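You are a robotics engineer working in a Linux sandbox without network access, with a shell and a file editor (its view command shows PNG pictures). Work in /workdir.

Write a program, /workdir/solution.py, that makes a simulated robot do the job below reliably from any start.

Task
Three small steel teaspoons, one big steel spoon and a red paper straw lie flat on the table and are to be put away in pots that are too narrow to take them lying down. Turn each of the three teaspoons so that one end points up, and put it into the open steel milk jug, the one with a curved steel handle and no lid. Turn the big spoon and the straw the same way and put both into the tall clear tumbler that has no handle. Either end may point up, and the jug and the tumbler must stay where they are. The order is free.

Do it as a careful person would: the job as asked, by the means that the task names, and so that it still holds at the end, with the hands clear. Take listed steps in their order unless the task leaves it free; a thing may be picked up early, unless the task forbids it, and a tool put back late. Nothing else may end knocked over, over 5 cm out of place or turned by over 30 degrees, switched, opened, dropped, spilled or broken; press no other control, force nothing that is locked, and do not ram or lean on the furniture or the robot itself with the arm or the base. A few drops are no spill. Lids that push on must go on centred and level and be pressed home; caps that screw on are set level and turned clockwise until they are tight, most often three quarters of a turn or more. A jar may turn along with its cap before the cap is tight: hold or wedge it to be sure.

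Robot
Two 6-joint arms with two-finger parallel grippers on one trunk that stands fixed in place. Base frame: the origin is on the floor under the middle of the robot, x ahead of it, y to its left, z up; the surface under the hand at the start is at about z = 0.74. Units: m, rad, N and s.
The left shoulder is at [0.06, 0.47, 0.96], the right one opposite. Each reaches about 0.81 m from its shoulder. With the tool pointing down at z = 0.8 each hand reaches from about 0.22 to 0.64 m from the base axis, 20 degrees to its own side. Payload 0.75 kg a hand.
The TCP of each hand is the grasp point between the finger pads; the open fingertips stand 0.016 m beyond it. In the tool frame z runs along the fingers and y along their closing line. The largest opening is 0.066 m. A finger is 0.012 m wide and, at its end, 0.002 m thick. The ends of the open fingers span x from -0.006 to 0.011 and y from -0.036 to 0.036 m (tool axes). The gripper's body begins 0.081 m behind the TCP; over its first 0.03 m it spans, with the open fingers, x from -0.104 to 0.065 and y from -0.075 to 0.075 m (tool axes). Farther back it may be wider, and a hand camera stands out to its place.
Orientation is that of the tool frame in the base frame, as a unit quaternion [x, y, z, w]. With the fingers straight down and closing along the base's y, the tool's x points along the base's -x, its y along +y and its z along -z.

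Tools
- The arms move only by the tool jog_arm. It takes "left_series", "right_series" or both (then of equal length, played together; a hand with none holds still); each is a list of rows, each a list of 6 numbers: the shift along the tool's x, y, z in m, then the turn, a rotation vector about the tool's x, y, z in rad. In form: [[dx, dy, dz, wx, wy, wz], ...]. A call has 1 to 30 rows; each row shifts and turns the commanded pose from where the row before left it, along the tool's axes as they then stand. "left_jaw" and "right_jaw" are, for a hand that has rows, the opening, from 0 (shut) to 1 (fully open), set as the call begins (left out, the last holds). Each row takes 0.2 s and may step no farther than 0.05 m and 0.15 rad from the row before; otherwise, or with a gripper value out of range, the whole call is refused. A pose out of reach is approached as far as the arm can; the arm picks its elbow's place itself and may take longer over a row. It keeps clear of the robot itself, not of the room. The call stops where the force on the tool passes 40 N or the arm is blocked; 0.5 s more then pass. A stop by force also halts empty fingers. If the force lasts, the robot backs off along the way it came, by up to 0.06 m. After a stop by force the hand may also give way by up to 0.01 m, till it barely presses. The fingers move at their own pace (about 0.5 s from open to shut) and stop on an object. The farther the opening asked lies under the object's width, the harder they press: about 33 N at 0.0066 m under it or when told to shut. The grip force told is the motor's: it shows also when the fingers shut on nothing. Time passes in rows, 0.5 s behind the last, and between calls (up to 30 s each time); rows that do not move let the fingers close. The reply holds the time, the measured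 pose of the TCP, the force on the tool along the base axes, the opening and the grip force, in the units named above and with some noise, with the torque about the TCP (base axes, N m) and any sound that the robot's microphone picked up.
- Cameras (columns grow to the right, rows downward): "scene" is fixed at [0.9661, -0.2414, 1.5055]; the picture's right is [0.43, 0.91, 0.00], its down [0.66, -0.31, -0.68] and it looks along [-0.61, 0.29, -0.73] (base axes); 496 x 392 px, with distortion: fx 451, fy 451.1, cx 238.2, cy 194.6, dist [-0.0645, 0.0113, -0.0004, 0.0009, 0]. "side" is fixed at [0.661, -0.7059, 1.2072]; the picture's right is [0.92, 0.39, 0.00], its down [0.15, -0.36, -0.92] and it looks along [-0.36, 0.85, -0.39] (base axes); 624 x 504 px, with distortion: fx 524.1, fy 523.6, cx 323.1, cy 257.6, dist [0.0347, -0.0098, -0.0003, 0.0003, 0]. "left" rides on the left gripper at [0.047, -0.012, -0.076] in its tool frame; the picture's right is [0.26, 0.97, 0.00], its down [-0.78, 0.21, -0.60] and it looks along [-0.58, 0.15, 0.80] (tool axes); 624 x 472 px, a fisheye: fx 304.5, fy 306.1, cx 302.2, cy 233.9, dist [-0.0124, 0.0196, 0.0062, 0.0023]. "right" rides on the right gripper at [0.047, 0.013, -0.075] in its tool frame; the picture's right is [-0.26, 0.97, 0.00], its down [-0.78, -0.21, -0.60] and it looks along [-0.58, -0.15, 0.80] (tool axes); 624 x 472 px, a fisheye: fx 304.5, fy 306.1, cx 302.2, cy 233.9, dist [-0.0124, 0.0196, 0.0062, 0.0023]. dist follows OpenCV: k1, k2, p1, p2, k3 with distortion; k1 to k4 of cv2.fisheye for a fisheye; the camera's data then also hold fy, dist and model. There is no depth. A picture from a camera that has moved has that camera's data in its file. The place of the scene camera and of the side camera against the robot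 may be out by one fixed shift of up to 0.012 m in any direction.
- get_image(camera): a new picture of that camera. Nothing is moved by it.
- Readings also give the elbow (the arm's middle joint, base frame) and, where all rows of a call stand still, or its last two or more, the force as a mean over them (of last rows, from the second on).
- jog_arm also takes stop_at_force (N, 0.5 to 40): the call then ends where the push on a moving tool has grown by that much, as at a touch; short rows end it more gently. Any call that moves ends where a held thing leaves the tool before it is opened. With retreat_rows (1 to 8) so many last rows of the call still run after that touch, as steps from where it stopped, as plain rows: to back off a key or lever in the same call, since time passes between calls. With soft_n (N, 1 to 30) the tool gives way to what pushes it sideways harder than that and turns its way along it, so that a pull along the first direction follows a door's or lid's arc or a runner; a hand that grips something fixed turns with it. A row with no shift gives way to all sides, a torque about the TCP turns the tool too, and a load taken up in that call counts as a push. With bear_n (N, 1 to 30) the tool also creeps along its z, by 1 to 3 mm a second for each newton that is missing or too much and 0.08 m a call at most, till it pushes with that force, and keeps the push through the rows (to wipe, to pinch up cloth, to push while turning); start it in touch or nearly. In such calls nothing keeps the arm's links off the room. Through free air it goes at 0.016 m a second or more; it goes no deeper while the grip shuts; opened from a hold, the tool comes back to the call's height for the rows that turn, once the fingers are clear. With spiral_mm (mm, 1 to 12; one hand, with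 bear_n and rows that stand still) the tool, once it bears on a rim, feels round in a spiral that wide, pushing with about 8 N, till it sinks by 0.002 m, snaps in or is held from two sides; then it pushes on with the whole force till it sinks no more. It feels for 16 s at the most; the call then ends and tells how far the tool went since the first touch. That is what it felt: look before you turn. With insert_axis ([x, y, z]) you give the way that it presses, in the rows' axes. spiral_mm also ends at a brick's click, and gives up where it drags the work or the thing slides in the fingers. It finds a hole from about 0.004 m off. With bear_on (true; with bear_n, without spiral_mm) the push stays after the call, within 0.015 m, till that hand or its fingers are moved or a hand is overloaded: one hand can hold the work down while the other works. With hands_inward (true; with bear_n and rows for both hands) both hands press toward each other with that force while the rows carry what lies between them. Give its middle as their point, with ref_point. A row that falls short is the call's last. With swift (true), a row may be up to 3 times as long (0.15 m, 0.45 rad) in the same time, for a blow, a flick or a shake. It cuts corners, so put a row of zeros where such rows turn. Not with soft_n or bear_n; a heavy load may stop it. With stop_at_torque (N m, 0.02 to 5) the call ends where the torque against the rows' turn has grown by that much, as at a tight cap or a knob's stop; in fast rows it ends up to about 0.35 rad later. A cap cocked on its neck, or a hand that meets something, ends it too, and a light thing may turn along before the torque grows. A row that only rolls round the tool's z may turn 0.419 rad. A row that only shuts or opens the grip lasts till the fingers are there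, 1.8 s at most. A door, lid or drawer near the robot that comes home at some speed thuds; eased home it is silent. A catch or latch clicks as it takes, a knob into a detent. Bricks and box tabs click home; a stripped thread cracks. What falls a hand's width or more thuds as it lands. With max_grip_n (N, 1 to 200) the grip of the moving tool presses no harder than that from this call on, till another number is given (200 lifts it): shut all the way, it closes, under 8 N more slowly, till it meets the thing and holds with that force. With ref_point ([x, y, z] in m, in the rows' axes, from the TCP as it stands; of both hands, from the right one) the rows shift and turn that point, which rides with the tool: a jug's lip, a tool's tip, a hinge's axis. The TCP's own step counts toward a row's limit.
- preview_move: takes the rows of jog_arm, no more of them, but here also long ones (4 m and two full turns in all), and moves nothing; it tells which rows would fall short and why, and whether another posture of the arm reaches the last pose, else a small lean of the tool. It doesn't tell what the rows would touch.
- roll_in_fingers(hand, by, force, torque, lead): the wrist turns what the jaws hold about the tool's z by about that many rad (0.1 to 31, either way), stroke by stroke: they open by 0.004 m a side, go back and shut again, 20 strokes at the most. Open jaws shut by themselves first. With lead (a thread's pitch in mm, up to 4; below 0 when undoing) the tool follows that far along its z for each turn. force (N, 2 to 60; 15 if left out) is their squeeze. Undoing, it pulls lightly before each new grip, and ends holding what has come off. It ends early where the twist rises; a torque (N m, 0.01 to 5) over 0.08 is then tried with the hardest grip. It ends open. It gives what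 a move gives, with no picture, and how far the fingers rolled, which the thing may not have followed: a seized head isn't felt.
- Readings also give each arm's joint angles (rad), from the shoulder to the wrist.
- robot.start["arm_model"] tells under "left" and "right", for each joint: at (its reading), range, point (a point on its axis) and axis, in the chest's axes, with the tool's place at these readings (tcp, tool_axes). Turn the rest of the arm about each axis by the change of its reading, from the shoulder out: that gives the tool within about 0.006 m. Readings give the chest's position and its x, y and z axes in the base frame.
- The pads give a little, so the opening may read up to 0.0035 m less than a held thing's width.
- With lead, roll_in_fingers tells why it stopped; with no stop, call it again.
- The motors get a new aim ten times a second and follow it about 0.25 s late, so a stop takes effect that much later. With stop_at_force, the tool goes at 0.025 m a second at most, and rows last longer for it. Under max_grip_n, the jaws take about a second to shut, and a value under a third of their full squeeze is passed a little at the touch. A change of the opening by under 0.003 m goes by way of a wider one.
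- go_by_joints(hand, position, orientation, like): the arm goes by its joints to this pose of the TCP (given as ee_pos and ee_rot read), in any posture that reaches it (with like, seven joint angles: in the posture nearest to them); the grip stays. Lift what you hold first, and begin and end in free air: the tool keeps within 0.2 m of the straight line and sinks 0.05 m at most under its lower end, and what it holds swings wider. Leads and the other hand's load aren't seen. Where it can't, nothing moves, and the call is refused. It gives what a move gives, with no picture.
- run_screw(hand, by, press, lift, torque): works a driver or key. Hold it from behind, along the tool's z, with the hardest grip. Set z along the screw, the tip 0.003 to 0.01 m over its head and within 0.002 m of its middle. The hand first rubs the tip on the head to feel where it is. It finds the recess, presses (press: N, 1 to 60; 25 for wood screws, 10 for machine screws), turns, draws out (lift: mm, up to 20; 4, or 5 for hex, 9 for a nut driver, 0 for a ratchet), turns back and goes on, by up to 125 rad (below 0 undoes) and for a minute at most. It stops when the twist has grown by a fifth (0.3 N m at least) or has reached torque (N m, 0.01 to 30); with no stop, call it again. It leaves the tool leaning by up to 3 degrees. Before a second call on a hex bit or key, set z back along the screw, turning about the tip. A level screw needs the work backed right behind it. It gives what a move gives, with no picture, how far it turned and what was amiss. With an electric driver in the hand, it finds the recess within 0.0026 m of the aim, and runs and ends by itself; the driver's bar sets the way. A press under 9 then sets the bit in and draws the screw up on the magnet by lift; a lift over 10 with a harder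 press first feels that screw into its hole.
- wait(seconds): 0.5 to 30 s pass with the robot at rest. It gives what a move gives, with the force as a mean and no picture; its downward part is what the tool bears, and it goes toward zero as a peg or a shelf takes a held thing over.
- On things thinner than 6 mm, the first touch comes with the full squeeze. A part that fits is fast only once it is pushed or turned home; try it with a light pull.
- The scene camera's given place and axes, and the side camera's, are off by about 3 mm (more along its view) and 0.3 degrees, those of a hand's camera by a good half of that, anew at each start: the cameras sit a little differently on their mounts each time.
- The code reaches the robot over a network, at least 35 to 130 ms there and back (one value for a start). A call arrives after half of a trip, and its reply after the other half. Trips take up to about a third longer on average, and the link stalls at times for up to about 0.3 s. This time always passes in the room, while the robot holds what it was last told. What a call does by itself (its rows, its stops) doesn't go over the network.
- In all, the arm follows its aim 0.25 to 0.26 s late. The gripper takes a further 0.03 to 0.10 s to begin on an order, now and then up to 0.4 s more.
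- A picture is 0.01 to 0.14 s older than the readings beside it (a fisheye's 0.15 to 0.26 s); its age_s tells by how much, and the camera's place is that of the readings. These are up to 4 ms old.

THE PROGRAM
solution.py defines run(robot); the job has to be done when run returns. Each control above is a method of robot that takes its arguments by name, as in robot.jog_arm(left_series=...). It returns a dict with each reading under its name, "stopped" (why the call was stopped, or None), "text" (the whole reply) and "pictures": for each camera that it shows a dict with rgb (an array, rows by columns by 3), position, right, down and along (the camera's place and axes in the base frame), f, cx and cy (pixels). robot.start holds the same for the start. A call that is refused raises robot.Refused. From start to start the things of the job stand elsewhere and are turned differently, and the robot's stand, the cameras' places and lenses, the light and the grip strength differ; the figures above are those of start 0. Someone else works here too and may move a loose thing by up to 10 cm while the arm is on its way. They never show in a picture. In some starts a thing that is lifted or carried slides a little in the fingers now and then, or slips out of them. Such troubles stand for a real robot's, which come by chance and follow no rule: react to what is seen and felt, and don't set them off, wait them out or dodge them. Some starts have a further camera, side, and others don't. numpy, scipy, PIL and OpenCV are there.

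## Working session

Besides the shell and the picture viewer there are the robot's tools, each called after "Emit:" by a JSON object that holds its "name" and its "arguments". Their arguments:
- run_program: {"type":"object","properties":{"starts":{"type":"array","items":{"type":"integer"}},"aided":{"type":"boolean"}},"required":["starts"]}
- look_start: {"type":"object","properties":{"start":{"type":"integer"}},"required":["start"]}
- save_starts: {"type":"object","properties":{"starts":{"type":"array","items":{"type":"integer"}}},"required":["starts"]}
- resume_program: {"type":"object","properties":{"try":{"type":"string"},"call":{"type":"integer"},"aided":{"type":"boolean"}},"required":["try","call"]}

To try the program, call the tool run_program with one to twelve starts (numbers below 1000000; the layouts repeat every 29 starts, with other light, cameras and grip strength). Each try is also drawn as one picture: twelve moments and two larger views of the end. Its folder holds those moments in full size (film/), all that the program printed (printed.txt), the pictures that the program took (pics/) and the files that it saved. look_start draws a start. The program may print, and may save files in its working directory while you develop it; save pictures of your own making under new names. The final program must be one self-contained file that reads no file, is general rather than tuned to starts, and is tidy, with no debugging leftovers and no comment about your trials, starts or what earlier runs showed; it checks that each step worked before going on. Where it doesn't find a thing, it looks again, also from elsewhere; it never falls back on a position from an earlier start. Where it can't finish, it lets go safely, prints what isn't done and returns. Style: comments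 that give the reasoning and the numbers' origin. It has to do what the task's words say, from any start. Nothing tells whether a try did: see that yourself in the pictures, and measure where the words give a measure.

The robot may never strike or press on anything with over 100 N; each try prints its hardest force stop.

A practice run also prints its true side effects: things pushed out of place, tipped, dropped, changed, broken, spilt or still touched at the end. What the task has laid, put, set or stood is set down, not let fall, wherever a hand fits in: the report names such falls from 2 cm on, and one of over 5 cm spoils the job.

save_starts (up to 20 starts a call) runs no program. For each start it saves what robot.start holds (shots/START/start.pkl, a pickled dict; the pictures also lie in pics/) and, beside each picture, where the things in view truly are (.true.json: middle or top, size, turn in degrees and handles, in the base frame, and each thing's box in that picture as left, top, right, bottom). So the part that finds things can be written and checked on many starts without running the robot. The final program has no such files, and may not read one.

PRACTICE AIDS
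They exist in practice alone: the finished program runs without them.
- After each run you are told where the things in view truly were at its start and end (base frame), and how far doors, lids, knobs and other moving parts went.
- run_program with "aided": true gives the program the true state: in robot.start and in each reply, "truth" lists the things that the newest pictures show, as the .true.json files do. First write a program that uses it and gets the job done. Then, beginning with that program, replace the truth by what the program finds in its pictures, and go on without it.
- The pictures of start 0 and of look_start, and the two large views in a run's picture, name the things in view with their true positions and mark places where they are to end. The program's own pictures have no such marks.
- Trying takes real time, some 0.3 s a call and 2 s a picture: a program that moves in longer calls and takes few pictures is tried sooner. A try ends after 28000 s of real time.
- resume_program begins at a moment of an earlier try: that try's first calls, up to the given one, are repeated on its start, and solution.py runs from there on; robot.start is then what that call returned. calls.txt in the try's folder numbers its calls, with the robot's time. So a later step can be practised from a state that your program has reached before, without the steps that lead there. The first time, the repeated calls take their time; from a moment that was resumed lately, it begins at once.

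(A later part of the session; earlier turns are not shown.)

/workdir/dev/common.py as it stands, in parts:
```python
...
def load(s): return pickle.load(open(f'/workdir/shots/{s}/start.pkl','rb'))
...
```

```bash
cd /workdir; cat src/60_plan.py
```

```text
# ---------------------------------------------------------------- planning

CRUISE = 0.86        # between places, all of a hand and its load stays above the pots' rims
HOVER = 0.135        # a hand that rises by this from the table is at cruising height
POT_FLOOR = TABLE + 0.006


@dataclass(eq=False)
class Hold:
    """How a thing lies in a hand: the end that is to go down and the other end, in tool axes."""
    kind: Kind
    tip: np.ndarray
    top: np.ndarray
    gap: float = 0.008

    @classmethod
    def of(cls, thing, tcp, tool):
        """Closing fingers draw the thing into their middle plane."""
        ends = at_height(thing.points(np.array([0.5, -0.5]) * thing.kind.length), TABLE + 0.006)
        return cls(thing.kind, *((ends - tcp) @ tool * [1, 0, 1]))

    @property
    def pitch(self):
        """The tool's pitch, in the sense of tool_frame, at which the thing lies level."""
        return np.arctan2((self.tip - self.top)[2], (self.top - self.tip)[0])

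    def balls(self):
        share = np.linspace(-0.46, 0.46, 12)
        centres = self.top + (share[:, None] + 0.5) * (self.tip - self.top)
        return np.column_stack([centres, np.maximum(0.7 * self.kind.half_width(share), 0.005)])


class Room:
    """All that stands on the table, and the plate, as distance maps at a number of heights."""

    def __init__(self, clutter, pots, things):
        heights = TABLE + clutter

        def stand(place, radius, top):
            np.maximum(heights, top * (norm(GRID - place) < radius), out=heights)

        for pot in pots:
            stand(pot.place, pot.radius + 0.002, pot.rim + 0.002)
            stand(pot.place, pot.radius + pot.spout, pot.rim - 0.02)
            if pot.spout:
                # The handle is opposite the spout and reaches 0.08 m from the axis.
                for out, radius, below in ((0.038, 0.011, -0.002), (-0.05, 0.012, 0.003), (-0.068, 0.012, 0.006)):
                    stand(pot.place + out * level(pot.heading)[:2], radius, pot.rim - below)
            for kind, lean in pot.contents:
                if kind.length > 0.15:
                    stand(pot.place + 0.05 * level(lean)[:2], 0.025, POT_FLOOR + 0.97 * kind.length)
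        for thing in things:
            for share in np.linspace(-0.48, 0.48, 25):
                stand(thing.points(share * thing.kind.length), thing.kind.half_width(share) + 0.001, TABLE + 0.015)
        heights[GRID[..., 0] < PLATE_FRONT] = PLATE_TOP
        heights = heights.round(3)
        self.layers = [(top, CELL * cv2.distanceTransform((heights < top).astype(np.uint8), cv2.DIST_L2, 5))
                       for top in np.unique(heights[heights > TABLE + 0.001])]

    def clearance(self, centres, radii):
        """For each row of balls, the least distance to anything but the table itself."""
        return np.min([(np.hypot(read_map(distance, centres), np.maximum(centres[..., 2] - top, 0)) - radii).min(1)
                       for top, distance in self.layers], 0)


def own_clearance(arm, q):
    """How far the large housing on the gripper is from the arm's own forearm."""
    centres, radii = arm_balls(arm, q, HOUSING_BALLS)
    count = len(HOUSING_BALLS)
    return (norm(centres[:, :count, None] - centres[:, None, count:]) - radii[:count, None] - 0.03).min((1, 2))


def clearance_between(balls, other_balls):
    """For each row of the first balls, the least distance to any of the others."""
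    (centres, radii), (others, other_radii) = balls, other_balls
    gaps = norm(centres[:, :, None, None] - others.reshape(-1, len(other_radii), 3)) - other_radii
    return (gaps.min((2, 3)) - radii).min(1)


def stroke_cost(arm, room, low, high, tool, gap):
    """The cost of moving the tool up and down between two places; infinite if it can't be done.

    In a room made of upright things the lowest posture has the least room. The fingers are
    placed to within 3 mm; the body, which an error in the tool's lean moves more, gets 9 mm."""
    bottom, top = arm.posture(low, tool), arm.posture(high, tool)
    cost = np.full(len(low), np.inf)
    good = np.flatnonzero(np.abs(top - bottom).max(1) < 1.2)
    good = good[np.minimum(own_clearance(arm, bottom[good]), own_clearance(arm, top[good])) > 0.005]
    if len(good):
        q = np.stack([bottom[good], top[good]])
        centres, radii = arm_balls(arm, q[0], hand_balls(gap))
        fingers = len(finger_balls(gap))
        spare = room.clearance(centres, radii + np.where(np.arange(len(radii)) < fingers, 0.003, 0.009))
        spare = np.minimum(spare, (centres[..., 2] - radii)[:, fingers:].min(1) - TABLE - 0.025)
        # Near the ends of its reach or of a joint's range, or with a nearly straight wrist,
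        # the arm has no room for corrections.
        ease = np.minimum(np.minimum(q - arm.kin.limits[:, 0], arm.kin.limits[:, 1] - q).min(-1), q[..., 4] - 0.1)
        points = arm.kin.forward(q)[2]
        stretch = sum(arm.kin.lengths) - norm(points[..., 4, :] - arm.kin.shoulder)
        cost[good] = np.where(spare > 0, 2 * np.exp(-np.abs(spare) / 0.006) + 2 * np.exp(-ease.min(0) / 0.12)
                              + 3 * np.exp(-stretch.min(0) / 0.015), np.inf)
    return cost


def all_of(*choices):
    """Every combination of the choices, as one flat array for each."""
    return [grid.ravel() for grid in np.meshgrid(*choices, indexing="ij")]


def grasp_pose(place, heading, along, pitch, flip=0.0, roll=0.0):
    """The pose with the fingertips on the table, astride a thing at `along` from its middle."""
    tool = tool_frame(heading + flip, pitch, roll)
    # A leaning fingertip touches with its corner, 9 mm from its middle.
    rise = 0.009 * np.abs(np.sin(pitch)) + PICK_GAP / 2 * np.abs(np.sin(roll))
    tips = at_height(place, TABLE) + np.asarray(along)[..., None] * level(heading) + np.asarray(rise)[..., None] * UP
    return tips - FINGERTIP * tool[..., 2], tool


PICK_GAP = 0.028     # leaves 8 mm on each side of the widest handle
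RELEASE_GAP = 0.022


def grasp_cost(arm, room, *grasp):
    tcp, tool = grasp_pose(*grasp)
    return stroke_cost(arm, room, tcp, tcp + HOVER * UP, tool, PICK_GAP)


@dataclass(eq=False)
class Insertion:
    """The way into a pot: the tool's axes, and the TCP above the mouth and at the release."""
    cost: float
    heading: float
    tool: np.ndarray
    above: np.ndarray
    inside: np.ndarray


def plan_insertion(arm, room, pot, hold, near=None):
    """The best way to stand the held thing in the pot (with `near`: at about that heading)."""
    headings = np.radians(np.arange(-100, 101, 5)) if near is None else near + np.radians([-10, -5, 0, 5, 10])
    heading, lean, drop = all_of(headings, np.radians([2, 7, 12, 17]), [0.005, 0.009, 0.013, 0.017])
    tool, ahead = hanging_frame(heading, hold.pitch + lean), level(heading)
    # The tip enters at the mouth's middle. Leaning away from the hand, the thing ends with its tip
    # and its crossing of the rim equally far from the axis, and tips away when it is let go.
    back = (pot.rim - POT_FLOOR) / 2 * np.tan(lean)
    above = at_height(pot.place, pot.rim + 0.03) - tool @ hold.tip
    inside = at_height(pot.place, POT_FLOOR) + drop[:, None] * UP - back[:, None] * ahead - tool @ hold.tip
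    cost = stroke_cost(arm, room, inside, above, tool, RELEASE_GAP)
    cost += ((lean - np.radians(10)) / np.radians(10)) ** 2 + drop / 0.015
    for _, earlier in pot.contents:
        cost += 0.5 * (1 - np.cos(heading - earlier))
    if near is not None:
        cost += 3 * np.abs(heading - near)
    k = cost.argmin()
    return Insertion(cost[k], heading[k], tool[k], above[k], inside[k])


def end_grasps(arm, room, pot, kind):
    """Grasps near the end from which this arm can stand the thing in the pot: along, pitch, cost."""
    # The pads need 2 cm of handle; what is left must reach from the rim down to near the floor.
    from_end, pitch = all_of(np.arange(0.02, kind.length - 0.115, 0.012), np.radians([0, 8, 16, 24, 32]))
    along, thing = from_end - kind.length / 2, Thing(kind, np.zeros(2), 0.0)
    cost = np.array([plan_insertion(arm, room, pot, Hold.of(thing, *grasp_pose(thing.place, 0.0, *grasp))).cost
                     for grasp in zip(along, pitch)])
    # A leaning pad covers less of a low thing, and near the end it is soon off it.
    cost += (pitch / np.radians(35 if kind.is_spoon else 20)) ** 2 + 0.01 / from_end
    good = np.isfinite(cost)
    return along[good], pitch[good], cost[good]


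@dataclass(eq=False)
class Plan:
    """Which arm takes the thing and how, and where it lays it if it can't put it away from there."""
    cost: float
    arm: Arm
    grasp: tuple
    stage: Thing = None


def plan_pick(arms, room, pot, thing):
    """Take the thing to its pot directly if that is comfortable, else lay it better first."""
    kind, plans = thing.kind, []
    grasps = {arm: end_grasps(arm, room, pot, kind) for arm in arms}
    for arm, (along, pitch, cost) in grasps.items():
        # Either end of the straw may go down, which is the same as a flipped hand at its other end.
        for flip in [0.0] if kind.is_spoon else [0.0, np.pi]:
            total = cost + grasp_cost(arm, room, thing.place, thing.heading + flip + 0 * along, along, pitch)
            plans += [Plan(c, arm, (a * np.cos(flip), p, flip, 0.0)) for c, a, p in zip(total, along, pitch)]
    best = min(plans, key=lambda plan: plan.cost, default=Plan(np.inf, None, ()))
    if best.cost > STAGING_COST:
        plans += [best] + list(plan_staging(arms, room, thing, grasps))
        best = min(plans, key=lambda plan: plan.cost)
    if not np.isfinite(best.cost):
        raise Setback(f"no hand can get at the {kind.name}")
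    return best


STAGING_COST = 4.0


def plan_staging(arms, room, thing, grasps):
    """For each arm, the best way to lay the thing where an end grasp will do."""
    kind = thing.kind
    x, y, heading = all_of(np.arange(0.3, 0.5, 0.03), np.arange(-0.35, 0.36, 0.035), np.arange(0, 2 * np.pi, np.pi / 8))
    places = np.column_stack([x, y])
    axis = at_height(places, TABLE)[:, None] + np.linspace(-0.5, 0.5, 9)[:, None] * kind.length * level(heading)[:, None]
    # Well clear of all else, and of the table's edge, which may be up to 6 cm short of the plate.
    free = (room.clearance(axis, np.zeros(9)) > 0.035) & (axis[..., 0].min(1) > PLATE_FRONT + 0.09)
    places, heading = places[free], heading[free]
    if not len(places):
        return
    later = np.full(len(places), np.inf)
    for arm, (along, pitch, cost) in grasps.items():
        for k in cost.argsort()[:4]:
            later = np.minimum(later, cost[k] + grasp_cost(arm, room, places, heading, along[k], pitch[k] + 0 * heading))
    later += 2 * norm(places - thing.place)
    shares = np.linspace(-0.35, 0.12, 6) if kind.is_spoon else np.linspace(-0.4, 0.4, 7)
    options = all_of(shares * kind.length, np.radians([-32, -22, -11, 0, 11, 22, 32]), [0.0, np.pi], np.radians([-24, -16, -8, 0, 8, 16, 24]))
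    along, pitch, _, roll = options
    for arm in arms:
        # A sideways lean keeps one fingertip off the table; it suits the middle, where a handle arches.
        now = (grasp_cost(arm, room, thing.place, thing.heading + 0 * along, *options)
               + (pitch / np.radians(30)) ** 2 + 6 * np.abs(roll) + (4 + 60 * np.abs(roll)) * np.abs(along))
        for k in now.argsort()[:8]:
            if np.isfinite(now[k]):
                grasp = tuple(option[k] for option in options)
                total = now[k] + later + grasp_cost(arm, room, places, heading, *grasp)
                n = total.argmin()
                yield Plan(total[n] + STAGING_COST / 2, arm, grasp, Thing(kind, places[n], heading[n]))


def plan_watch(arm, pot, heading, holder_balls):
    """A posture from which the arm's camera sees the pot's mouth and, from the side, what hangs over it."""
    askew, side, distance, slope = all_of(np.radians(np.arange(-50, 51, 10)), [-1, 1], [0.24, 0.28, 0.33, 0.39],
                                          np.radians([25, 35, 45]))
    bearing = heading + side * np.pi / 2 + askew
    # The sight line is 16 degrees off the tool's z, where the picture is free of the fingers.
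    tool = tool_frame(bearing, np.radians(90 - 16) - slope)
    sight = np.cos(slope)[:, None] * level(bearing) - np.sin(slope)[:, None] * UP
    q = arm.posture(at_height(pot.place, pot.rim + 0.05) - distance[:, None] * sight - tool @ CAMERA_IN_TOOL, tool)
    cost = (askew / np.radians(35)) ** 2 + distance / 0.1 + np.abs(slope - np.radians(35)) / np.radians(20)
    for k in cost.argsort():
        if not np.isnan(q[k]).any() and own_clearance(arm, q[[k]]) > 0.005:
            if clearance_between(arm_balls(arm, q[[k]], hand_balls(FULL_GAP)), holder_balls) > 0.035:
                return q[k]
    raise Setback(f"the {arm.name} hand finds no place from which to watch the {pot.name}")


def plan_route(arm, end, room, other, via):
    """Postures from the arm's goal to `end`, at cruising height and clear of the other arm."""
    in_tool, other_balls = arm.balls(), arm_balls(other, other.q, other.balls())

    def spare(path):
        centres, radii = arm_balls(arm, path, in_tool)
        return np.min([room.clearance(centres, radii) - 0.015, (centres[..., 2] - radii).min(1) - CRUISE,
                       clearance_between((centres, radii), other_balls) - 0.03, own_clearance(arm, path) - 0.005], 0)

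    def raised(q, height):
        tcp = arm.pose(q)[0]
        return np.vstack([q, arm.line(q, at_height(tcp, height), step=0.025)]) if tcp[2] < height else q[None]

    # No route can have more room than its own ends.
    needed = min(0, spare(np.array([arm.goal, end])).min()) - 0.003
    for stops, height in product([[]] + [[q] for q in via], (0, 0.94, 0.99, 1.04, 1.1, 1.16)):
        up, down = raised(arm.goal, height), raised(end, height)[::-1]
        if not np.isnan(np.vstack([up, down])).any():
            marks = [up[-1], *stops, down[0]]
            path = np.vstack([up[1:], *map(arm.sweep, marks, marks[1:]), down[1:]])
            if spare(path).min() > needed:
                return path
    raise Setback(f"the {arm.name} arm finds no free way")
```

```bash
cd /workdir; cat src/70_job.py; cat dev/rec.py; cat dev/calls.py
```

```text
# ---------------------------------------------------------------- the job

# Where the left hand looks from (x, y, z, and heading and pitch in degrees); the right one mirrors
# it. Together they see the table from the plate to beyond the pots and turn every joint, which
# the calibration needs. The last is where a hand waits.
LOOKOUTS = [(0.33, 0.12, 1.02, -15, -20), (0.43, 0.13, 1.04, -22, 6), (0.48, 0.24, 0.99, -85, 12),
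            (0.45, 0.18, 1.0, 170, -55), (0.38, 0.26, 0.98, 35, 5), (0.27, 0.4, 1.04, -40, 10)]


class Job:
    def __init__(self, robot):
        self.robot = robot
        self.arms = [Arm(robot, "left"), Arm(robot, "right")]
        self.fixed = {name: np.zeros(6) for name in robot.start["pictures"] if name not in ("left", "right")}
        self.pots, self.things, self.clutter = empty_pots(), [], np.zeros(GRID.shape[:2])
        self.calibrated = False

    # ------------------------------------------------------------ moving and looking

    def other(self, arm):
        return self.arms[arm is self.arms[0]]

    def room(self, without=None):
        return Room(self.clutter, [pot for pot in self.pots.values() if pot.place is not None],
                    [thing for thing in self.things if thing is not without])

    def lookouts(self, arm, shift=0.0):
        x, y, z, heading, pitch = np.array(LOOKOUTS).T
        return arm.posture(np.column_stack([x - shift, arm.side * (y + shift), z]),
                           tool_frame(np.radians(arm.side * heading), np.radians(pitch)))

    def travel(self, arm, posture, gap=None):
        if np.isnan(posture).any():
            raise Setback(f"the {arm.name} arm can't reach that far")
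        if np.abs(posture - arm.goal).max() > 1e-3:
            path = plan_route(arm, posture, self.room(), self.other(arm), self.lookouts(arm)[[4, 5, 3, 2]])
            arm.trim = np.zeros(6)
            arm.follow(path, gap)

    def park(self, arm):
        self.travel(arm, self.lookouts(arm)[-1])

    def look(self, *cameras):
        # A picture is up to 0.26 s older than its readings, so the arms have to be at rest that long.
        reply = self.robot.wait(seconds=0.5)
        for arm in self.arms:
            arm.note(reply)
        carriers = {arm.name: arm for arm in self.arms}
        return [View(self.robot.get_image(camera=name)["pictures"][name], self.arms, carriers.get(name),
                     self.fixed.get(name, np.zeros(6))) for name in cameras]

    def survey(self, shift=0.0):
        """Look over the whole table with every camera; find the pots, the clutter and the things."""
        views = []
        for arm in self.arms:
            self.park(self.other(arm))
            for posture in self.lookouts(arm, shift):
                self.travel(arm, posture, FULL_GAP)
                views += self.look(arm.name)
        views += self.look(*self.fixed)
        if not self.calibrated:
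            # With good pictures four matches in five agree.
            self.calibrated = calibrate(views, self.arms) > 0.5
            if not self.calibrated:
                raise Setback("the pictures don't agree with each other")
        self.find_pots(views)
        pots = list(self.pots.values())
        off_pots = np.min([norm(GRID - pot.place) for pot in pots], 0)
        self.things = self.likeliest(find_things(views, pots[:1], off_pots > 0.045))
        # Pots and things are known by their shapes and may move, so they aren't kept as clutter.
        clutter = clutter_heights(views, pots[:1]) * (off_pots > 0.085)
        for thing in self.things:
            clutter *= thing.distance(GRID) > 0.024
        self.clutter = cv2.dilate(clutter, np.ones((3, 3)))

    def find_pots(self, views):
        edges = rim_edges(views, np.mean([pot.rim for pot in self.pots.values()]))
        places = GRID[::2, ::2].reshape(-1, 2)
        places = places[(places[:, 0] > PLATE_FRONT + 0.05) & (np.abs(places[:, 1]) < 0.48)]
        # The jug comes first: its spout sets it apart, and its rim would also pass for a round one.
        for pot in self.pots.values():
            score, place, heading = fit_rim(pot, edges, places)
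            if score < 0.1:
                raise Setback(f"the {pot.name} isn't seen")
            pot.place, pot.heading = place, heading
            places = places[norm(places - place) > 0.07]

    def missing(self, kind):
        return kind.count - sum(inside is kind for inside, _ in self.pots[kind.pot].contents)

    def likeliest(self, found):
        """As many of each kind as aren't put away, and any other that is seen beyond doubt."""
        return [thing for kind in KINDS
                for rank, thing in enumerate(thing for thing in found if thing.kind is kind)
                if rank < self.missing(kind) or (rank < kind.count and thing.score > 0.5)]

    # ------------------------------------------------------------ taking and laying

    def fetch(self, thing):
        """Take the thing and put it away, or lay it better, or find that it lies elsewhere."""
        pot = self.pots[thing.kind.pot]
        plan = plan_pick(self.arms, self.room(thing), pot, thing)
        arm = plan.arm
        self.park(self.other(arm))
        tcp, tool = grasp_pose(thing.place, thing.heading, *plan.grasp)
        self.travel(arm, arm.posture(tcp + HOVER * UP, tool), FULL_GAP)
        if not self.sight_from_above(arm, thing):
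            return
        cost = grasp_cost(arm, self.room(thing), thing.place, np.array([thing.heading]), *plan.grasp)
        if not np.isfinite(cost[0]):
            return
        self.pick(arm, thing, plan.grasp)
        if plan.stage:
            self.lay(arm, plan.stage, plan.grasp)
        else:
            self.insert(arm, pot)

    def sight_from_above(self, arm, thing):
        """Bring the thing's place up to date; tell whether it is still under the hand."""
        found = find_things(self.look(arm.name), [self.pots["jug"]], norm(GRID - thing.place) < 0.13)
        found = [new for new in found if new.kind is thing.kind
                 and not any(new.covers(other) for other in self.things if other is not thing)]
        if not found:
            raise Setback(f"the {thing.kind.name} isn't where it was")
        new = min(found, key=lambda new: norm(new.place - thing.place))
        period = 2 * np.pi if thing.kind.is_spoon else np.pi
        turn = (new.heading - thing.heading + period / 2) % period - period / 2
        stayed = norm(new.place - thing.place) < 0.015 and abs(turn) < np.radians(10)
        thing.place, thing.heading = new.place, thing.heading + turn
        return stayed

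    def pick(self, arm, thing, grasp):
        tcp, tool = grasp_pose(thing.place, thing.heading, *grasp)
        arm.move(tcp + HOVER * UP, tool, gap=PICK_GAP)
        arm.move(tcp + 0.022 * UP)
        arm.settle()
        # The table gives 1.8 N for each millimetre too deep: 3 mm make sure of a light touch.
        arm.move(tcp - 0.003 * UP, step=0.004)
        if grasp[3]:
            # The lower finger of a leaning hand rises as it closes, so the hand follows it down.
            arm.move(tcp - (0.003 + 0.007 * abs(np.sin(grasp[3]))) * UP, gap=PICK_GAP - 0.012)
        arm.set_gap(0.0)
        if arm.gap < 0.002:
            raise Setback(f"the fingers closed on no {thing.kind.name}")
        lying = replace(thing, heading=thing.heading + (0 if thing.kind.is_spoon else grasp[2]))
        arm.held = replace(Hold.of(lying, *arm.pose()), gap=arm.gap)
        self.things.remove(thing)
        # What lies partly under the plate is drawn out before it is lifted.
        share = np.linspace(-0.5, 0.5, 21)
        nearest = (thing.points(share * thing.kind.length)[:, 0] - thing.kind.half_width(share)).min()
        out = np.array([max(0.0, PLATE_FRONT + 0.012 - nearest), 0, 0])
        arm.move(tcp + out + 0.008 * UP, step=0.008)
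        arm.move(tcp + out + HOVER * UP)
        self.check_grip(arm)

    @staticmethod
    def check_grip(arm):
        if arm.gap < 0.002:
            kind, arm.held = arm.held.kind, None
            raise Setback(f"the {kind.name} slipped out of the fingers")

    def lay(self, arm, stage, grasp):
        tcp, tool = grasp_pose(stage.place, stage.heading, *grasp)
        self.travel(arm, arm.posture(tcp + HOVER * UP, tool))
        self.check_grip(arm)
        arm.move(tcp + 0.025 * UP)
        arm.settle()
        arm.move(tcp + 0.002 * UP, step=0.005)
        arm.set_gap(PICK_GAP)
        arm.held = None
        self.things.insert(0, stage)
        arm.move(tcp + HOVER * UP)

    # ------------------------------------------------------------ putting away

    def insert(self, arm, pot):
        watcher = self.other(arm)
        way = plan_insertion(arm, self.room(), pot, arm.held)
        if not np.isfinite(way.cost):
            raise Setback(f"the {arm.held.kind.name} can't be stood in the {pot.name} from this grip")
        # The hand stops first short of the mouth and then over it; what differs between the
        # watcher's two pictures is the hand and the thing.
        stops = [way.above + 0.015 * UP - 0.035 * level(way.heading), way.above + 0.01 * UP]
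        self.travel(arm, arm.posture(stops[0], way.tool))
        self.check_grip(arm)
        holder = arm_balls(arm, arm.posture(np.array([*stops, way.inside]), way.tool), arm.balls())
        self.travel(watcher, plan_watch(watcher, pot, way.heading, holder), FULL_GAP)
        shots = [(*self.look(watcher.name), *arm.pose())]
        arm.move(stops[1])
        shots.append((*self.look(watcher.name), *arm.pose()))
        self.check_grip(arm)
        arm.held, score = sight_hold(arm.held, shots)
        self.sight_pot(pot, shots[1][0])
        way = plan_insertion(arm, self.room(), pot, arm.held, way.heading)
        if not np.isfinite(way.cost):
            raise Setback(f"the {arm.held.kind.name} can't be stood in the {pot.name} from this grip")
        arm.move(way.above, way.tool)
        arm.settle()
        arm.move(way.inside + 0.25 * (way.above - way.inside), step=0.012)
        arm.move(way.inside, step=0.005)
        self.check_grip(arm)
        self.look(watcher.name)
        arm.set_gap(RELEASE_GAP)
        pot.contents.append((arm.held.kind, way.heading))
        arm.held = None
        arm.move(at_height(way.inside, way.above[2]))
        self.look(watcher.name)
        self.park(watcher)

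    def sight_pot(self, pot, view):
        places = GRID[norm(GRID - pot.place) < 0.012]
        score, pot.place, _ = fit_rim(pot, rim_edges([view], pot.rim), places)
        return score

    # ------------------------------------------------------------ the whole

    def make_safe(self):
        for arm in self.arms:
            tcp = arm.pose(arm.goal)[0]
            if tcp[2] < TABLE + HOVER:
                arm.move(at_height(tcp, TABLE + HOVER + 0.02))
            arm.held = None

    def work(self):
        for arm in self.arms:
            arm.take_over()
        stale = True
        for attempt in range(16):
            try:
                if stale:
                    self.survey()
                    stale = False
                if not self.things:
                    break
                self.fetch(self.things[0])
            except Setback as setback:
                print(setback)
                self.make_safe()
                stale = True
        for arm in self.arms:
            self.park(arm)


def run(robot):
    Job(robot).work()


import pickle, time, traceback
LOG = []; EV = []; OUT = open('out.txt', 'w'); POST = []
np.set_printoptions(precision=3, suppress=True, linewidth=250)
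class Recorder:
    def __init__(s, robot): s._r = robot; s.start = robot.start; s.Refused = robot.Refused; LOG.append(('start', {}, robot.start))
    def __getattr__(s, n):
        f = getattr(s._r, n)
        def g(**kw):
            r = f(**kw); LOG.append((n, kw, r)); return r
        return g
def brief(x):
    if isinstance(x, Arm): return x.name
    if isinstance(x, Thing): return f'<{x.kind.name} {x.place} {np.degrees(x.heading):.0f} s{x.score:.2f}>'
    if isinstance(x, Pot): return f'<{x.name} {x.place}>'
    if isinstance(x, Hold): return f'<hold tip {x.tip*1000} pitch {np.degrees(x.pitch):.1f} gap {x.gap}>'
    if isinstance(x, Plan): return f'<plan {x.cost:.1f} {x.arm.name} {np.array(x.grasp)} {brief(x.stage)}>'
    if isinstance(x, Insertion): return f'<ins {x.cost:.1f} h{np.degrees(x.heading):.0f} {x.inside}>'
    if isinstance(x, (list, tuple)): return '[' + ' '.join(brief(v) for v in x[:9]) + ']'
    if isinstance(x, (float, np.floating)): return f'{x:.3f}'
    if isinstance(x, np.ndarray): return str(x) if x.size < 8 else 'arr'
    if isinstance(x, (bool, np.bool_, int, str, type(None))): return str(x)
    return '.'
def traced(f, name, when=lambda *a, **k: True):
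    def g(*a, **k):
        n = len(LOG)
        try: r = f(*a, **k)
        except Setback as e:
            print(n, len(LOG), name, 'SETBACK', e, file=OUT, flush=True); raise
        if when(*a, **k):
            print(n, len(LOG), name, brief(r), file=OUT, flush=True)
            if name in ('sight_hold', 'Job.pick', 'Job.insert', 'Job.sight_pot', 'Job.sight_from_above'):
                import copy
                EV.append((name, n, len(LOG), [copy.deepcopy(vars(x)) if isinstance(x, (Thing, Pot, Hold)) else x.name if isinstance(x, Arm) else None for x in a], dict(vars(r[0])) if name == 'sight_hold' else None))
        return r
    return g
for _n in TRACE_F if 'TRACE_F' in globals() else ('calibrate', 'find_things', 'fit_rim', 'plan_pick', 'sight_hold', 'plan_watch', 'fit_standing'):
    if _n in globals(): globals()[_n] = traced(globals()[_n], _n)
plan_insertion = traced(plan_insertion, 'plan_insertion', lambda arm, room, pot, hold, *a, **k: hold is arm.held)
for _n in ('survey', 'sight_from_above', 'pick', 'lay', 'insert', 'sight_pot', 'make_safe', 'put_down'):
    if hasattr(Job, _n): setattr(Job, _n, traced(getattr(Job, _n), 'Job.' + _n))
_send = Arm.send
def send(s, *a, **k):
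    try: return _send(s, *a, **k)
    finally: POST.append((len(LOG), s.name, s.aim.copy(), s.reading.copy(), s.drag.copy(), s.trim.copy(), s.kin.inverse(*s.command)))
Arm.send = send
_init = Job.__init__
def init(s, robot): _init(s, robot); globals()['JOB'] = s
Job.__init__ = init
_run = run
def run(robot):
    t = time.process_time()
    try: _run(Recorder(robot))
    except Exception: traceback.print_exc(file=OUT); print('CRASH', traceback.format_exc().splitlines()[-1])
    finally:
        print('cpu', round(time.process_time() - t), file=OUT); OUT.close(); pickle.dump(LOG, open('log.pkl', 'wb'))
        for e in EV:
            for d in e[3] + [e[4]]:
                if isinstance(d, dict):
                    if 'kind' in d and not isinstance(d['kind'], str): d['kind'] = d['kind'].name
                    d.pop('contents', None)
        pickle.dump(dict(arms=[a.errors for a in JOB.arms], fixed=JOB.fixed, ev=EV, post=POST, clutter=JOB.clutter), open('state.pkl', 'wb'))
import sys,pickle,numpy as np
np.set_printoptions(precision=4,suppress=True,linewidth=200)
L=pickle.load(open(f'/workdir/runs/{sys.argv[1]}/log.pkl','rb'))
for n in range(int(sys.argv[2]),int(sys.argv[3])):
    c,kw,r=L[n]
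    if c=='get_image':
        print(n,'img',kw['camera'],[ (t['name'][:4],t['centre'],t.get('tilt')) for t in r.get('truth',[]) if len(sys.argv)>4 and sys.argv[4] in t['name']]); continue
    h='left' if 'left_series' in kw else 'right' if 'right_series' in kw else None
    if h is None: print(n,c); continue
    print(n,h[0],len(kw[h+'_series']),kw.get(h+'_jaw',''),r[h+'_ee_pos'],'F',r[h+'_wrist_force'],'gap',r[h+'_finger_gap'],r[h+'_grip_force'],(r['stopped'] or '')[:30],r.get('sound') or r.get('sounds') or '')
```

```bash
cd /workdir; cat runs/008_start6/out.txt; python3 dev/calls.py 008_start6 100 118; ls runs/008_start6
```

```text
45 45 calibrate 0.786
45 45 fit_rim [0.158 [0.553 0.065] 3.294]
45 45 fit_rim [0.129 [ 0.619 -0.052] 0.000]
45 45 find_things [<teaspoon [0.392 0.108] 346 s0.66> <teaspoon [0.411 0.323] 266 s0.64> <big spoon [ 0.42  -0.082] 4 s0.55> <straw [ 0.38  -0.208] 29 s0.54> <teaspoon [0.379 0.011] 3 s0.36>]
3 45 Job.survey None
45 45 plan_pick <plan 1.6 left [-0.05   0.279  0.     0.   ] None>
49 49 find_things [<teaspoon [0.391 0.107] 347 s0.58> <teaspoon [0.347 0.013] 2 s0.30>]
47 49 Job.sight_from_above True
49 57 Job.pick None
57 57 plan_insertion <ins 1.1 h-10 [0.548 0.066 0.876]>
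58 58 plan_watch [ 0.584  0.701  0.832  0.522  1.156 -0.916]
64 64 sight_hold [<hold tip [-103.664    0.      61.083] pitch 24.6 gap 0.0083> 0.386]
64 64 fit_rim [0.251 [0.558 0.066] 3.200]
64 64 Job.sight_pot 0.251
64 64 plan_insertion <ins 1.2 h-10 [0.554 0.066 0.875]>
57 75 Job.insert None
75 75 plan_pick <plan 1.6 left [-0.05   0.279  0.     0.   ] None>
78 78 find_things [<teaspoon [0.41  0.322] 266 s0.66>]
76 78 Job.sight_from_above True
78 86 Job.pick None
86 86 plan_insertion <ins 0.8 h-10 [0.554 0.066 0.875]>
87 87 plan_watch [ 0.579  0.726  0.787  0.52   1.176 -0.909]
93 93 sight_hold [<hold tip [-130.912    0.      56.679] pitch 18.4 gap 0.0083> 0.288]
93 93 fit_rim [0.238 [0.56  0.066] 6.047]
93 93 Job.sight_pot 0.238
93 93 plan_insertion <ins 0.5 h-10 [0.566 0.065 0.893]>
86 104 Job.insert None
104 104 plan_pick <plan 1.6 left [-0.05   0.279  0.     0.   ] None>
107 107 find_things [<teaspoon [0.374 0.009] -1 s0.57>]
105 107 Job.sight_from_above True
107 112 Job.pick SETBACK the left arm stopped: stopped in row 1 (left hand): the force on the tool passed its limit at 40 N (the readings are from after the stop); the commanded pose is now the measured one
112 113 Job.make_safe None
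154 154 fit_rim [0.153 [0.555 0.065] 3.013]
154 154 fit_rim [0.115 [ 0.619 -0.052] 0.000]
154 154 find_things [<straw [ 0.38  -0.208] 28 s0.62> <big spoon [ 0.42  -0.083] 4 s0.52> <teaspoon [0.376 0.008] 4 s0.44>]
113 154 Job.survey None
154 154 plan_pick <plan 1.6 left [-0.05   0.279  0.     0.   ] None>
157 157 find_things [<teaspoon [0.376 0.009] -1 s0.61> <teaspoon [ 0.393 -0.082] 5 s0.29>]
155 157 Job.sight_from_above True
157 165 Job.pick None
165 165 plan_insertion <ins 0.8 h-10 [0.551 0.066 0.876]>
166 166 plan_watch [ 0.581  0.713  0.811  0.521  1.166 -0.914]
172 172 sight_hold [<hold tip [-115.79    0.     44.47] pitch 15.2 gap 0.0082> 0.314]
172 172 fit_rim [0.266 [0.559 0.065] 6.047]
172 172 Job.sight_pot 0.266
172 172 plan_insertion <ins 0.9 h-10 [0.555 0.066 0.875]>
165 184 Job.insert None
184 184 plan_pick <plan 0.9 right [-0.051  0.14   0.     0.   ] None>
188 188 find_things [<straw [ 0.376 -0.206] 29 s0.65> <big spoon [ 0.429 -0.082] 3 s0.50>]
186 188 Job.sight_from_above True
188 195 Job.pick None
195 195 plan_insertion <ins 0.6 h15 [ 0.62  -0.052  0.896]>
196 196 plan_watch [ 0.552  0.636  0.86   0.401  1.087 -0.669]
202 202 sight_hold [<hold tip [-137.776    0.      18.397] pitch 3.3 gap 0.0097> 0.429]
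202 202 fit_rim [0.246 [ 0.62  -0.056] 0.000]
202 202 Job.sight_pot 0.246
202 202 plan_insertion <ins 0.8 h15 [ 0.627 -0.055  0.889]>
195 213 Job.insert None
213 213 plan_pick <plan 1.4 right [-0.042  0.     0.     0.   ] None>
216 216 find_things [<straw [ 0.378 -0.208] 28 s0.64>]
214 216 Job.sight_from_above True
216 224 Job.pick None
224 224 plan_insertion <ins 1.3 h15 [ 0.621 -0.056  0.89 ]>
225 225 plan_watch [ 0.558  0.652  0.832  0.396  1.096 -0.658]
231 231 sight_hold [<hold tip [-147.882    0.      15.427] pitch 2.3 gap 0.0045> 0.416]
231 231 fit_rim [0.208 [ 0.62  -0.056] 0.000]
231 231 Job.sight_pot 0.208
231 231 plan_insertion <ins 1.3 h15 [ 0.614 -0.058  0.9  ]>
224 242 Job.insert None
cpu 107
100 l 9  [0.5696, 0.0768, 1.0058] F [1.1, -1.2, -7.9] gap 0.0218 0.2  
101 wait
102 img right []
103 r 15  [0.2618, -0.3999, 1.0361] F [8.3, 4.9, 3.0] gap 0.0661 0.1  
104 l 28 1.0 [0.3216, 0.0206, 0.8901] F [-5.4, 12.0, -0.7] gap 0.0659 0.0  
105 wait
106 img left []
107 l 1 0.42424242424242425 [0.3165, 0.0204, 0.8861] F [8.1, -17.7, -2.1] gap 0.028 0.1  
108 l 8  [0.3189, 0.0217, 0.7808] F [1.1, -3.3, 5.8] gap 0.028 0.0  
109 l 2  [0.32, 0.021, 0.778] F [-8.0, 14.6, 5.1] gap 0.028 0.0  
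110 l 7  [0.321, 0.0216, 0.7575] F [-9.0, 17.4, 10.5] gap 0.0275 0.1  
111 l 2 0.0 [0.3218, 0.0202, 0.7574] F [-1.4, 4.1, 1.2] gap 0.013 0.0 stopped in row 1 (left hand):  
112 l 10  [0.3205, 0.0179, 0.902] F [0.1, -0.6, -9.3] gap 0.0131 0.0  
113 l 7 1.0 [0.3287, 0.1277, 1.033] F [5.8, -6.7, -3.6] gap 0.0662 0.1  
114 wait
115 img left []
116 l 4 1.0 [0.4276, 0.1381, 1.0491] F [7.3, -6.4, -1.8] gap 0.0662 0.1  
117 wait
calls.txt
film
film.png
log.pkl
out.txt
pics
printed.txt
solution.py
state.pkl
```

```bash
cd /workdir; python3 dev/calls.py 008_start6 47 76 tea;  python3 dev/calls.py 008_start6 78 86;  python3 dev/calls.py 008_start6 157 165;  python3 dev/calls.py 008_start6 188 195; python3 dev/calls.py 008_start6 216 224; python3 - <<E
import pickle
L=pickle.load(open('runs/008_start6/log.pkl','rb'))
print(L[111][2]['text']); print(L[110][1]); print(L[111][1])
E
```

```text
47 wait
48 img left [('teas', [0.37, 0.01, 0.747], 0), ('teas', [0.385, 0.107, 0.747], 0), ('teas', [0.404, 0.324, 0.747], 0)]
49 l 1 0.42424242424242425 [0.3374, 0.1299, 0.8922] F [-7.4, 10.7, 0.1] gap 0.0284 0.1  
50 l 8  [0.336, 0.1333, 0.7766] F [-1.6, 3.8, 5.3] gap 0.0284 0.2  
51 l 2  [0.337, 0.1309, 0.776] F [-2.4, 2.4, 2.0] gap 0.0284 0.1  
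52 l 2  [0.3398, 0.1326, 0.7778] F [-3.9, 5.3, -3.2] gap 0.0284 0.1  
53 l 7  [0.3414, 0.1306, 0.7576] F [-7.7, 9.2, 6.5] gap 0.0282 0.2  
54 l 2 0.0 [0.3429, 0.1313, 0.7574] F [-4.9, 7.1, 6.1] gap 0.0083 32.8  
55 l 2  [0.3414, 0.1307, 0.7648] F [6.2, -8.9, -10.0] gap 0.0083 33.1  
56 l 9  [0.3377, 0.1293, 0.8911] F [0.4, -0.5, -9.0] gap 0.0083 32.9  
57 l 25  [0.5272, 0.0905, 1.0152] F [-11.5, 11.1, 1.2] gap 0.0083 33.2  
58 r 14 1.0 [0.526, -0.0501, 1.0173] F [-18.6, -12.8, -4.0] gap 0.0661 0.1  
59 wait
60 img right [('teas', [0.37, 0.01, 0.747], 0), ('teas', [0.53, 0.07, 0.971], 92), ('teas', [0.404, 0.324, 0.747], 0), ('stri', [0.784, 0.279, 0.741], None)]
61 l 3  [0.5616, 0.0845, 1.0105] F [-11.9, 11.6, -0.3] gap 0.0083 32.9  
62 wait
63 img right [('teas', [0.37, 0.01, 0.747], 0), ('teas', [0.564, 0.065, 0.966], 92), ('teas', [0.404, 0.324, 0.747], 0), ('stri', [0.784, 0.279, 0.741], None)]
64 l 2  [0.5644, 0.0826, 0.9991] F [-13.3, 13.6, -2.0] gap 0.0083 33.3  
65 l 2  [0.5646, 0.0815, 0.9944] F [-11.3, 14.5, -1.2] gap 0.0083 32.6  
66 l 8  [0.5605, 0.0831, 0.9026] F [0.6, -2.2, 4.9] gap 0.0083 32.9  
67 l 7  [0.5605, 0.0827, 0.8723] F [1.4, -1.9, 4.4] gap 0.0083 33.4  
68 wait
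69 img right [('teas', [0.37, 0.01, 0.747], 0), ('teas', [0.554, 0.064, 0.823], 83), ('teas', [0.404, 0.324, 0.747], 0), ('stri', [0.784, 0.279, 0.741], None)]
70 l 2 0.3333333333333333 [0.5595, 0.082, 0.8708] F [-0.4, 1.6, 4.2] gap 0.0224 0.0  
71 l 9  [0.557, 0.0805, 0.988] F [1.9, -3.1, -7.3] gap 0.0224 0.0  
72 wait
73 img right [('teas', [0.37, 0.01, 0.747], 0), ('teas', [0.565, 0.063, 0.811], 75), ('teas', [0.404, 0.324, 0.747], 0), ('stri', [0.784, 0.279, 0.741], None)]
74 r 14  [0.2626, -0.4005, 1.037] F [10.1, 0.3, 3.6] gap 0.0661 0.0  
75 l 16 1.0 [0.4105, 0.3772, 0.8927] F [14.7, -1.4, -4.9] gap 0.0658 0.0  
78 l 1 0.42424242424242425 [0.4084, 0.3763, 0.8925] F [14.4, -0.8, -3.6] gap 0.0279 0.0  
79 l 8  [0.4085, 0.3772, 0.7813] F [3.3, -0.8, 5.6] gap 0.0279 0.1  
80 l 2  [0.416, 0.3771, 0.783] F [-10.1, -1.4, 5.2] gap 0.0279 0.0  
81 l 2  [0.4088, 0.3772, 0.7799] F [6.2, -1.7, -1.7] gap 0.0279 0.1  
82 l 7  [0.4089, 0.3777, 0.7608] F [-9.3, 3.5, 17.7] gap 0.0275 0.0  
83 l 2 0.0 [0.4101, 0.3768, 0.761] F [-6.5, 1.8, 16.4] gap 0.0083 33.4  
84 l 2  [0.4077, 0.3777, 0.7652] F [10.0, -2.3, -11.2] gap 0.0082 33.0  
85 l 9  [0.4099, 0.3757, 0.8929] F [0.6, 0.2, -9.8] gap 0.0082 32.8  
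157 l 2 0.42424242424242425 [0.3223, 0.021, 0.897] F [8.8, -20.7, -0.6] gap 0.0282 0.1  
158 l 8  [0.3267, 0.0182, 0.7926] F [0.3, -2.8, 4.6] gap 0.0282 0.1  
159 l 2  [0.3211, 0.0198, 0.7796] F [-1.8, 6.5, 3.3] gap 0.0282 0.1  
160 l 2  [0.3213, 0.0222, 0.7786] F [-8.6, 15.5, 3.7] gap 0.0282 0.0  
161 l 7  [0.3226, 0.0208, 0.7575] F [-7.7, 13.1, 7.6] gap 0.0282 0.0  
162 l 2 0.0 [0.3233, 0.0208, 0.7576] F [-5.3, 10.4, 6.6] gap 0.0082 33.1  
163 l 2  [0.3207, 0.0241, 0.7593] F [5.2, -13.1, -8.8] gap 0.0082 33.5  
164 l 9  [0.3199, 0.0212, 0.8863] F [0.7, -0.6, -8.5] gap 0.0082 33.3  
188 r 1 0.42424242424242425 [0.3672, -0.0898, 0.892] F [-11.0, -13.8, -1.0] gap 0.0282 0.0  
189 r 8  [0.3677, -0.0921, 0.7781] F [1.6, 1.9, 4.8] gap 0.0282 0.0  
190 r 2  [0.3715, -0.0895, 0.7796] F [-9.3, -13.1, 2.4] gap 0.0282 0.0  
191 r 7  [0.3723, -0.0886, 0.7573] F [-9.6, -13.1, 9.6] gap 0.0282 0.3  
192 r 2 0.0 [0.3731, -0.0883, 0.7572] F [-2.2, -4.2, 8.7] gap 0.0097 33.1  
193 r 2  [0.3707, -0.0898, 0.7606] F [4.8, 8.2, -8.6] gap 0.0097 32.2  
194 r 9  [0.3684, -0.0905, 0.8865] F [0.1, -0.4, -8.9] gap 0.0097 32.7  
216 r 1 0.42424242424242425 [0.3281, -0.2301, 0.8854] F [10.9, 8.3, -1.4] gap 0.0281 0.2  
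217 r 8  [0.3286, -0.2306, 0.7738] F [2.2, 1.6, 4.7] gap 0.0281 0.0  
218 r 2  [0.3334, -0.2353, 0.7747] F [-3.9, -2.6, -7.3] gap 0.0281 0.2  
219 r 2  [0.3351, -0.233, 0.7809] F [5.9, 5.1, -7.8] gap 0.0281 0.0  
220 r 7  [0.3364, -0.2317, 0.757] F [-3.1, -3.2, 9.1] gap 0.0283 0.4  
221 r 2 0.0 [0.3379, -0.2341, 0.7569] F [-4.4, -8.3, 9.7] gap 0.0045 32.9  
222 r 2  [0.3354, -0.2328, 0.7655] F [3.7, 1.6, -9.9] gap 0.0045 33.0  
223 r 9  [0.3342, -0.2322, 0.8945] F [-0.3, -0.8, -9.0] gap 0.0045 32.8  
clock: 214.8
left_ee_pos: [0.3218, 0.0202, 0.7574]
left_ee_rot: [-0.003, 0.993, 0.007, 0.119]
left_wrist_force: [-1.4, 4.1, 1.2]
left_mean force: [-9.33, 17.27, 10.98]
left_moment: [-0.39, -0.18, -0.1]
left_finger_gap: 0.013
left_grip_force: 0.0
left_joint angles: [1.129, 0.801, 0.0, 1.389, -0.29, 0.881, 1.311]
left_elbow: [0.1721, 0.2366, 1.129]
right_ee_pos: [0.259, -0.4012, 1.0351]
right_ee_rot: [-0.35, 0.933, 0.044, 0.074]
right_wrist_force: [-0.7, 0.9, -2.0]
right_mean force: [2.41, 0.39, -1.03]
right_moment: [0.04, -0.24, -0.04]
right_finger_gap: 0.0661
right_grip_force: 0.0
right_joint angles: [0.232, -0.588, 0.0, 2.196, 0.106, 1.401, -0.497]
right_elbow: [-0.0552, -0.4964, 1.242]
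left joints allow a turn about the tool's z of: [4.363, -1.745]
chest position: [-0.0, 0.0001, 0.9599]
chest axes: [[1.0, 0.0, 0.0], [0.0, 1.0, 0.0], [0.0, 0.0, 1.0]]
stops so far: 1, the hardest at 40 N
stopped in row 1 (left hand): the force on the tool passed its limit at 40 N (the readings are from after the stop); the commanded pose is now the measured one
{'left_series': [[0.0007551400949559707, 0.000604545881829572, 0.003830914347986086, -0.0021362371458159835, -0.0017488674558436773, -0.004102864802073809], [0.0009997974452247659, 0.00032886660081706405, 0.003698618088424978, -0.001047318416419867, 0.0001899095695235294, -4.8792792404234686e-05], [0.0008731758636433256, 0.00013230264150648847, 0.0035616187610919216, -0.0005190288686186687, -6.119330866381549e-05, -0.0001761719512361808], [0.000746699485155863, -6.517197678776927e-05, 0.0034267121431402364, 9.297682445708228e-06, -0.000311903201575504, -0.00030386547264393154], [0.0006203839332810957, -0.0002635047858241017, 0.0032938642469031495, 0.0005377521327460668, -0.0005622706387877694, -0.00043189661881778936], [0.0004942439404689559, -0.00046264258390129497, 0.003163036323579992, 0.0010664255442176633, -0.0008123460946728008, -0.0005602885194447094], [0.00036829324601107, -0.000662531526497495, 0.0030341846529238483, 0.0015954094063119358, -0.001062180114986263, -0.0006890642321155489]]}
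{'left_series': [[0.0, 0.0, 0.0, 0.0, 0.0, 0.0], [0.0, 0.0, 0.0, 0.0, 0.0, 0.0]], 'left_jaw': 0.0}
```

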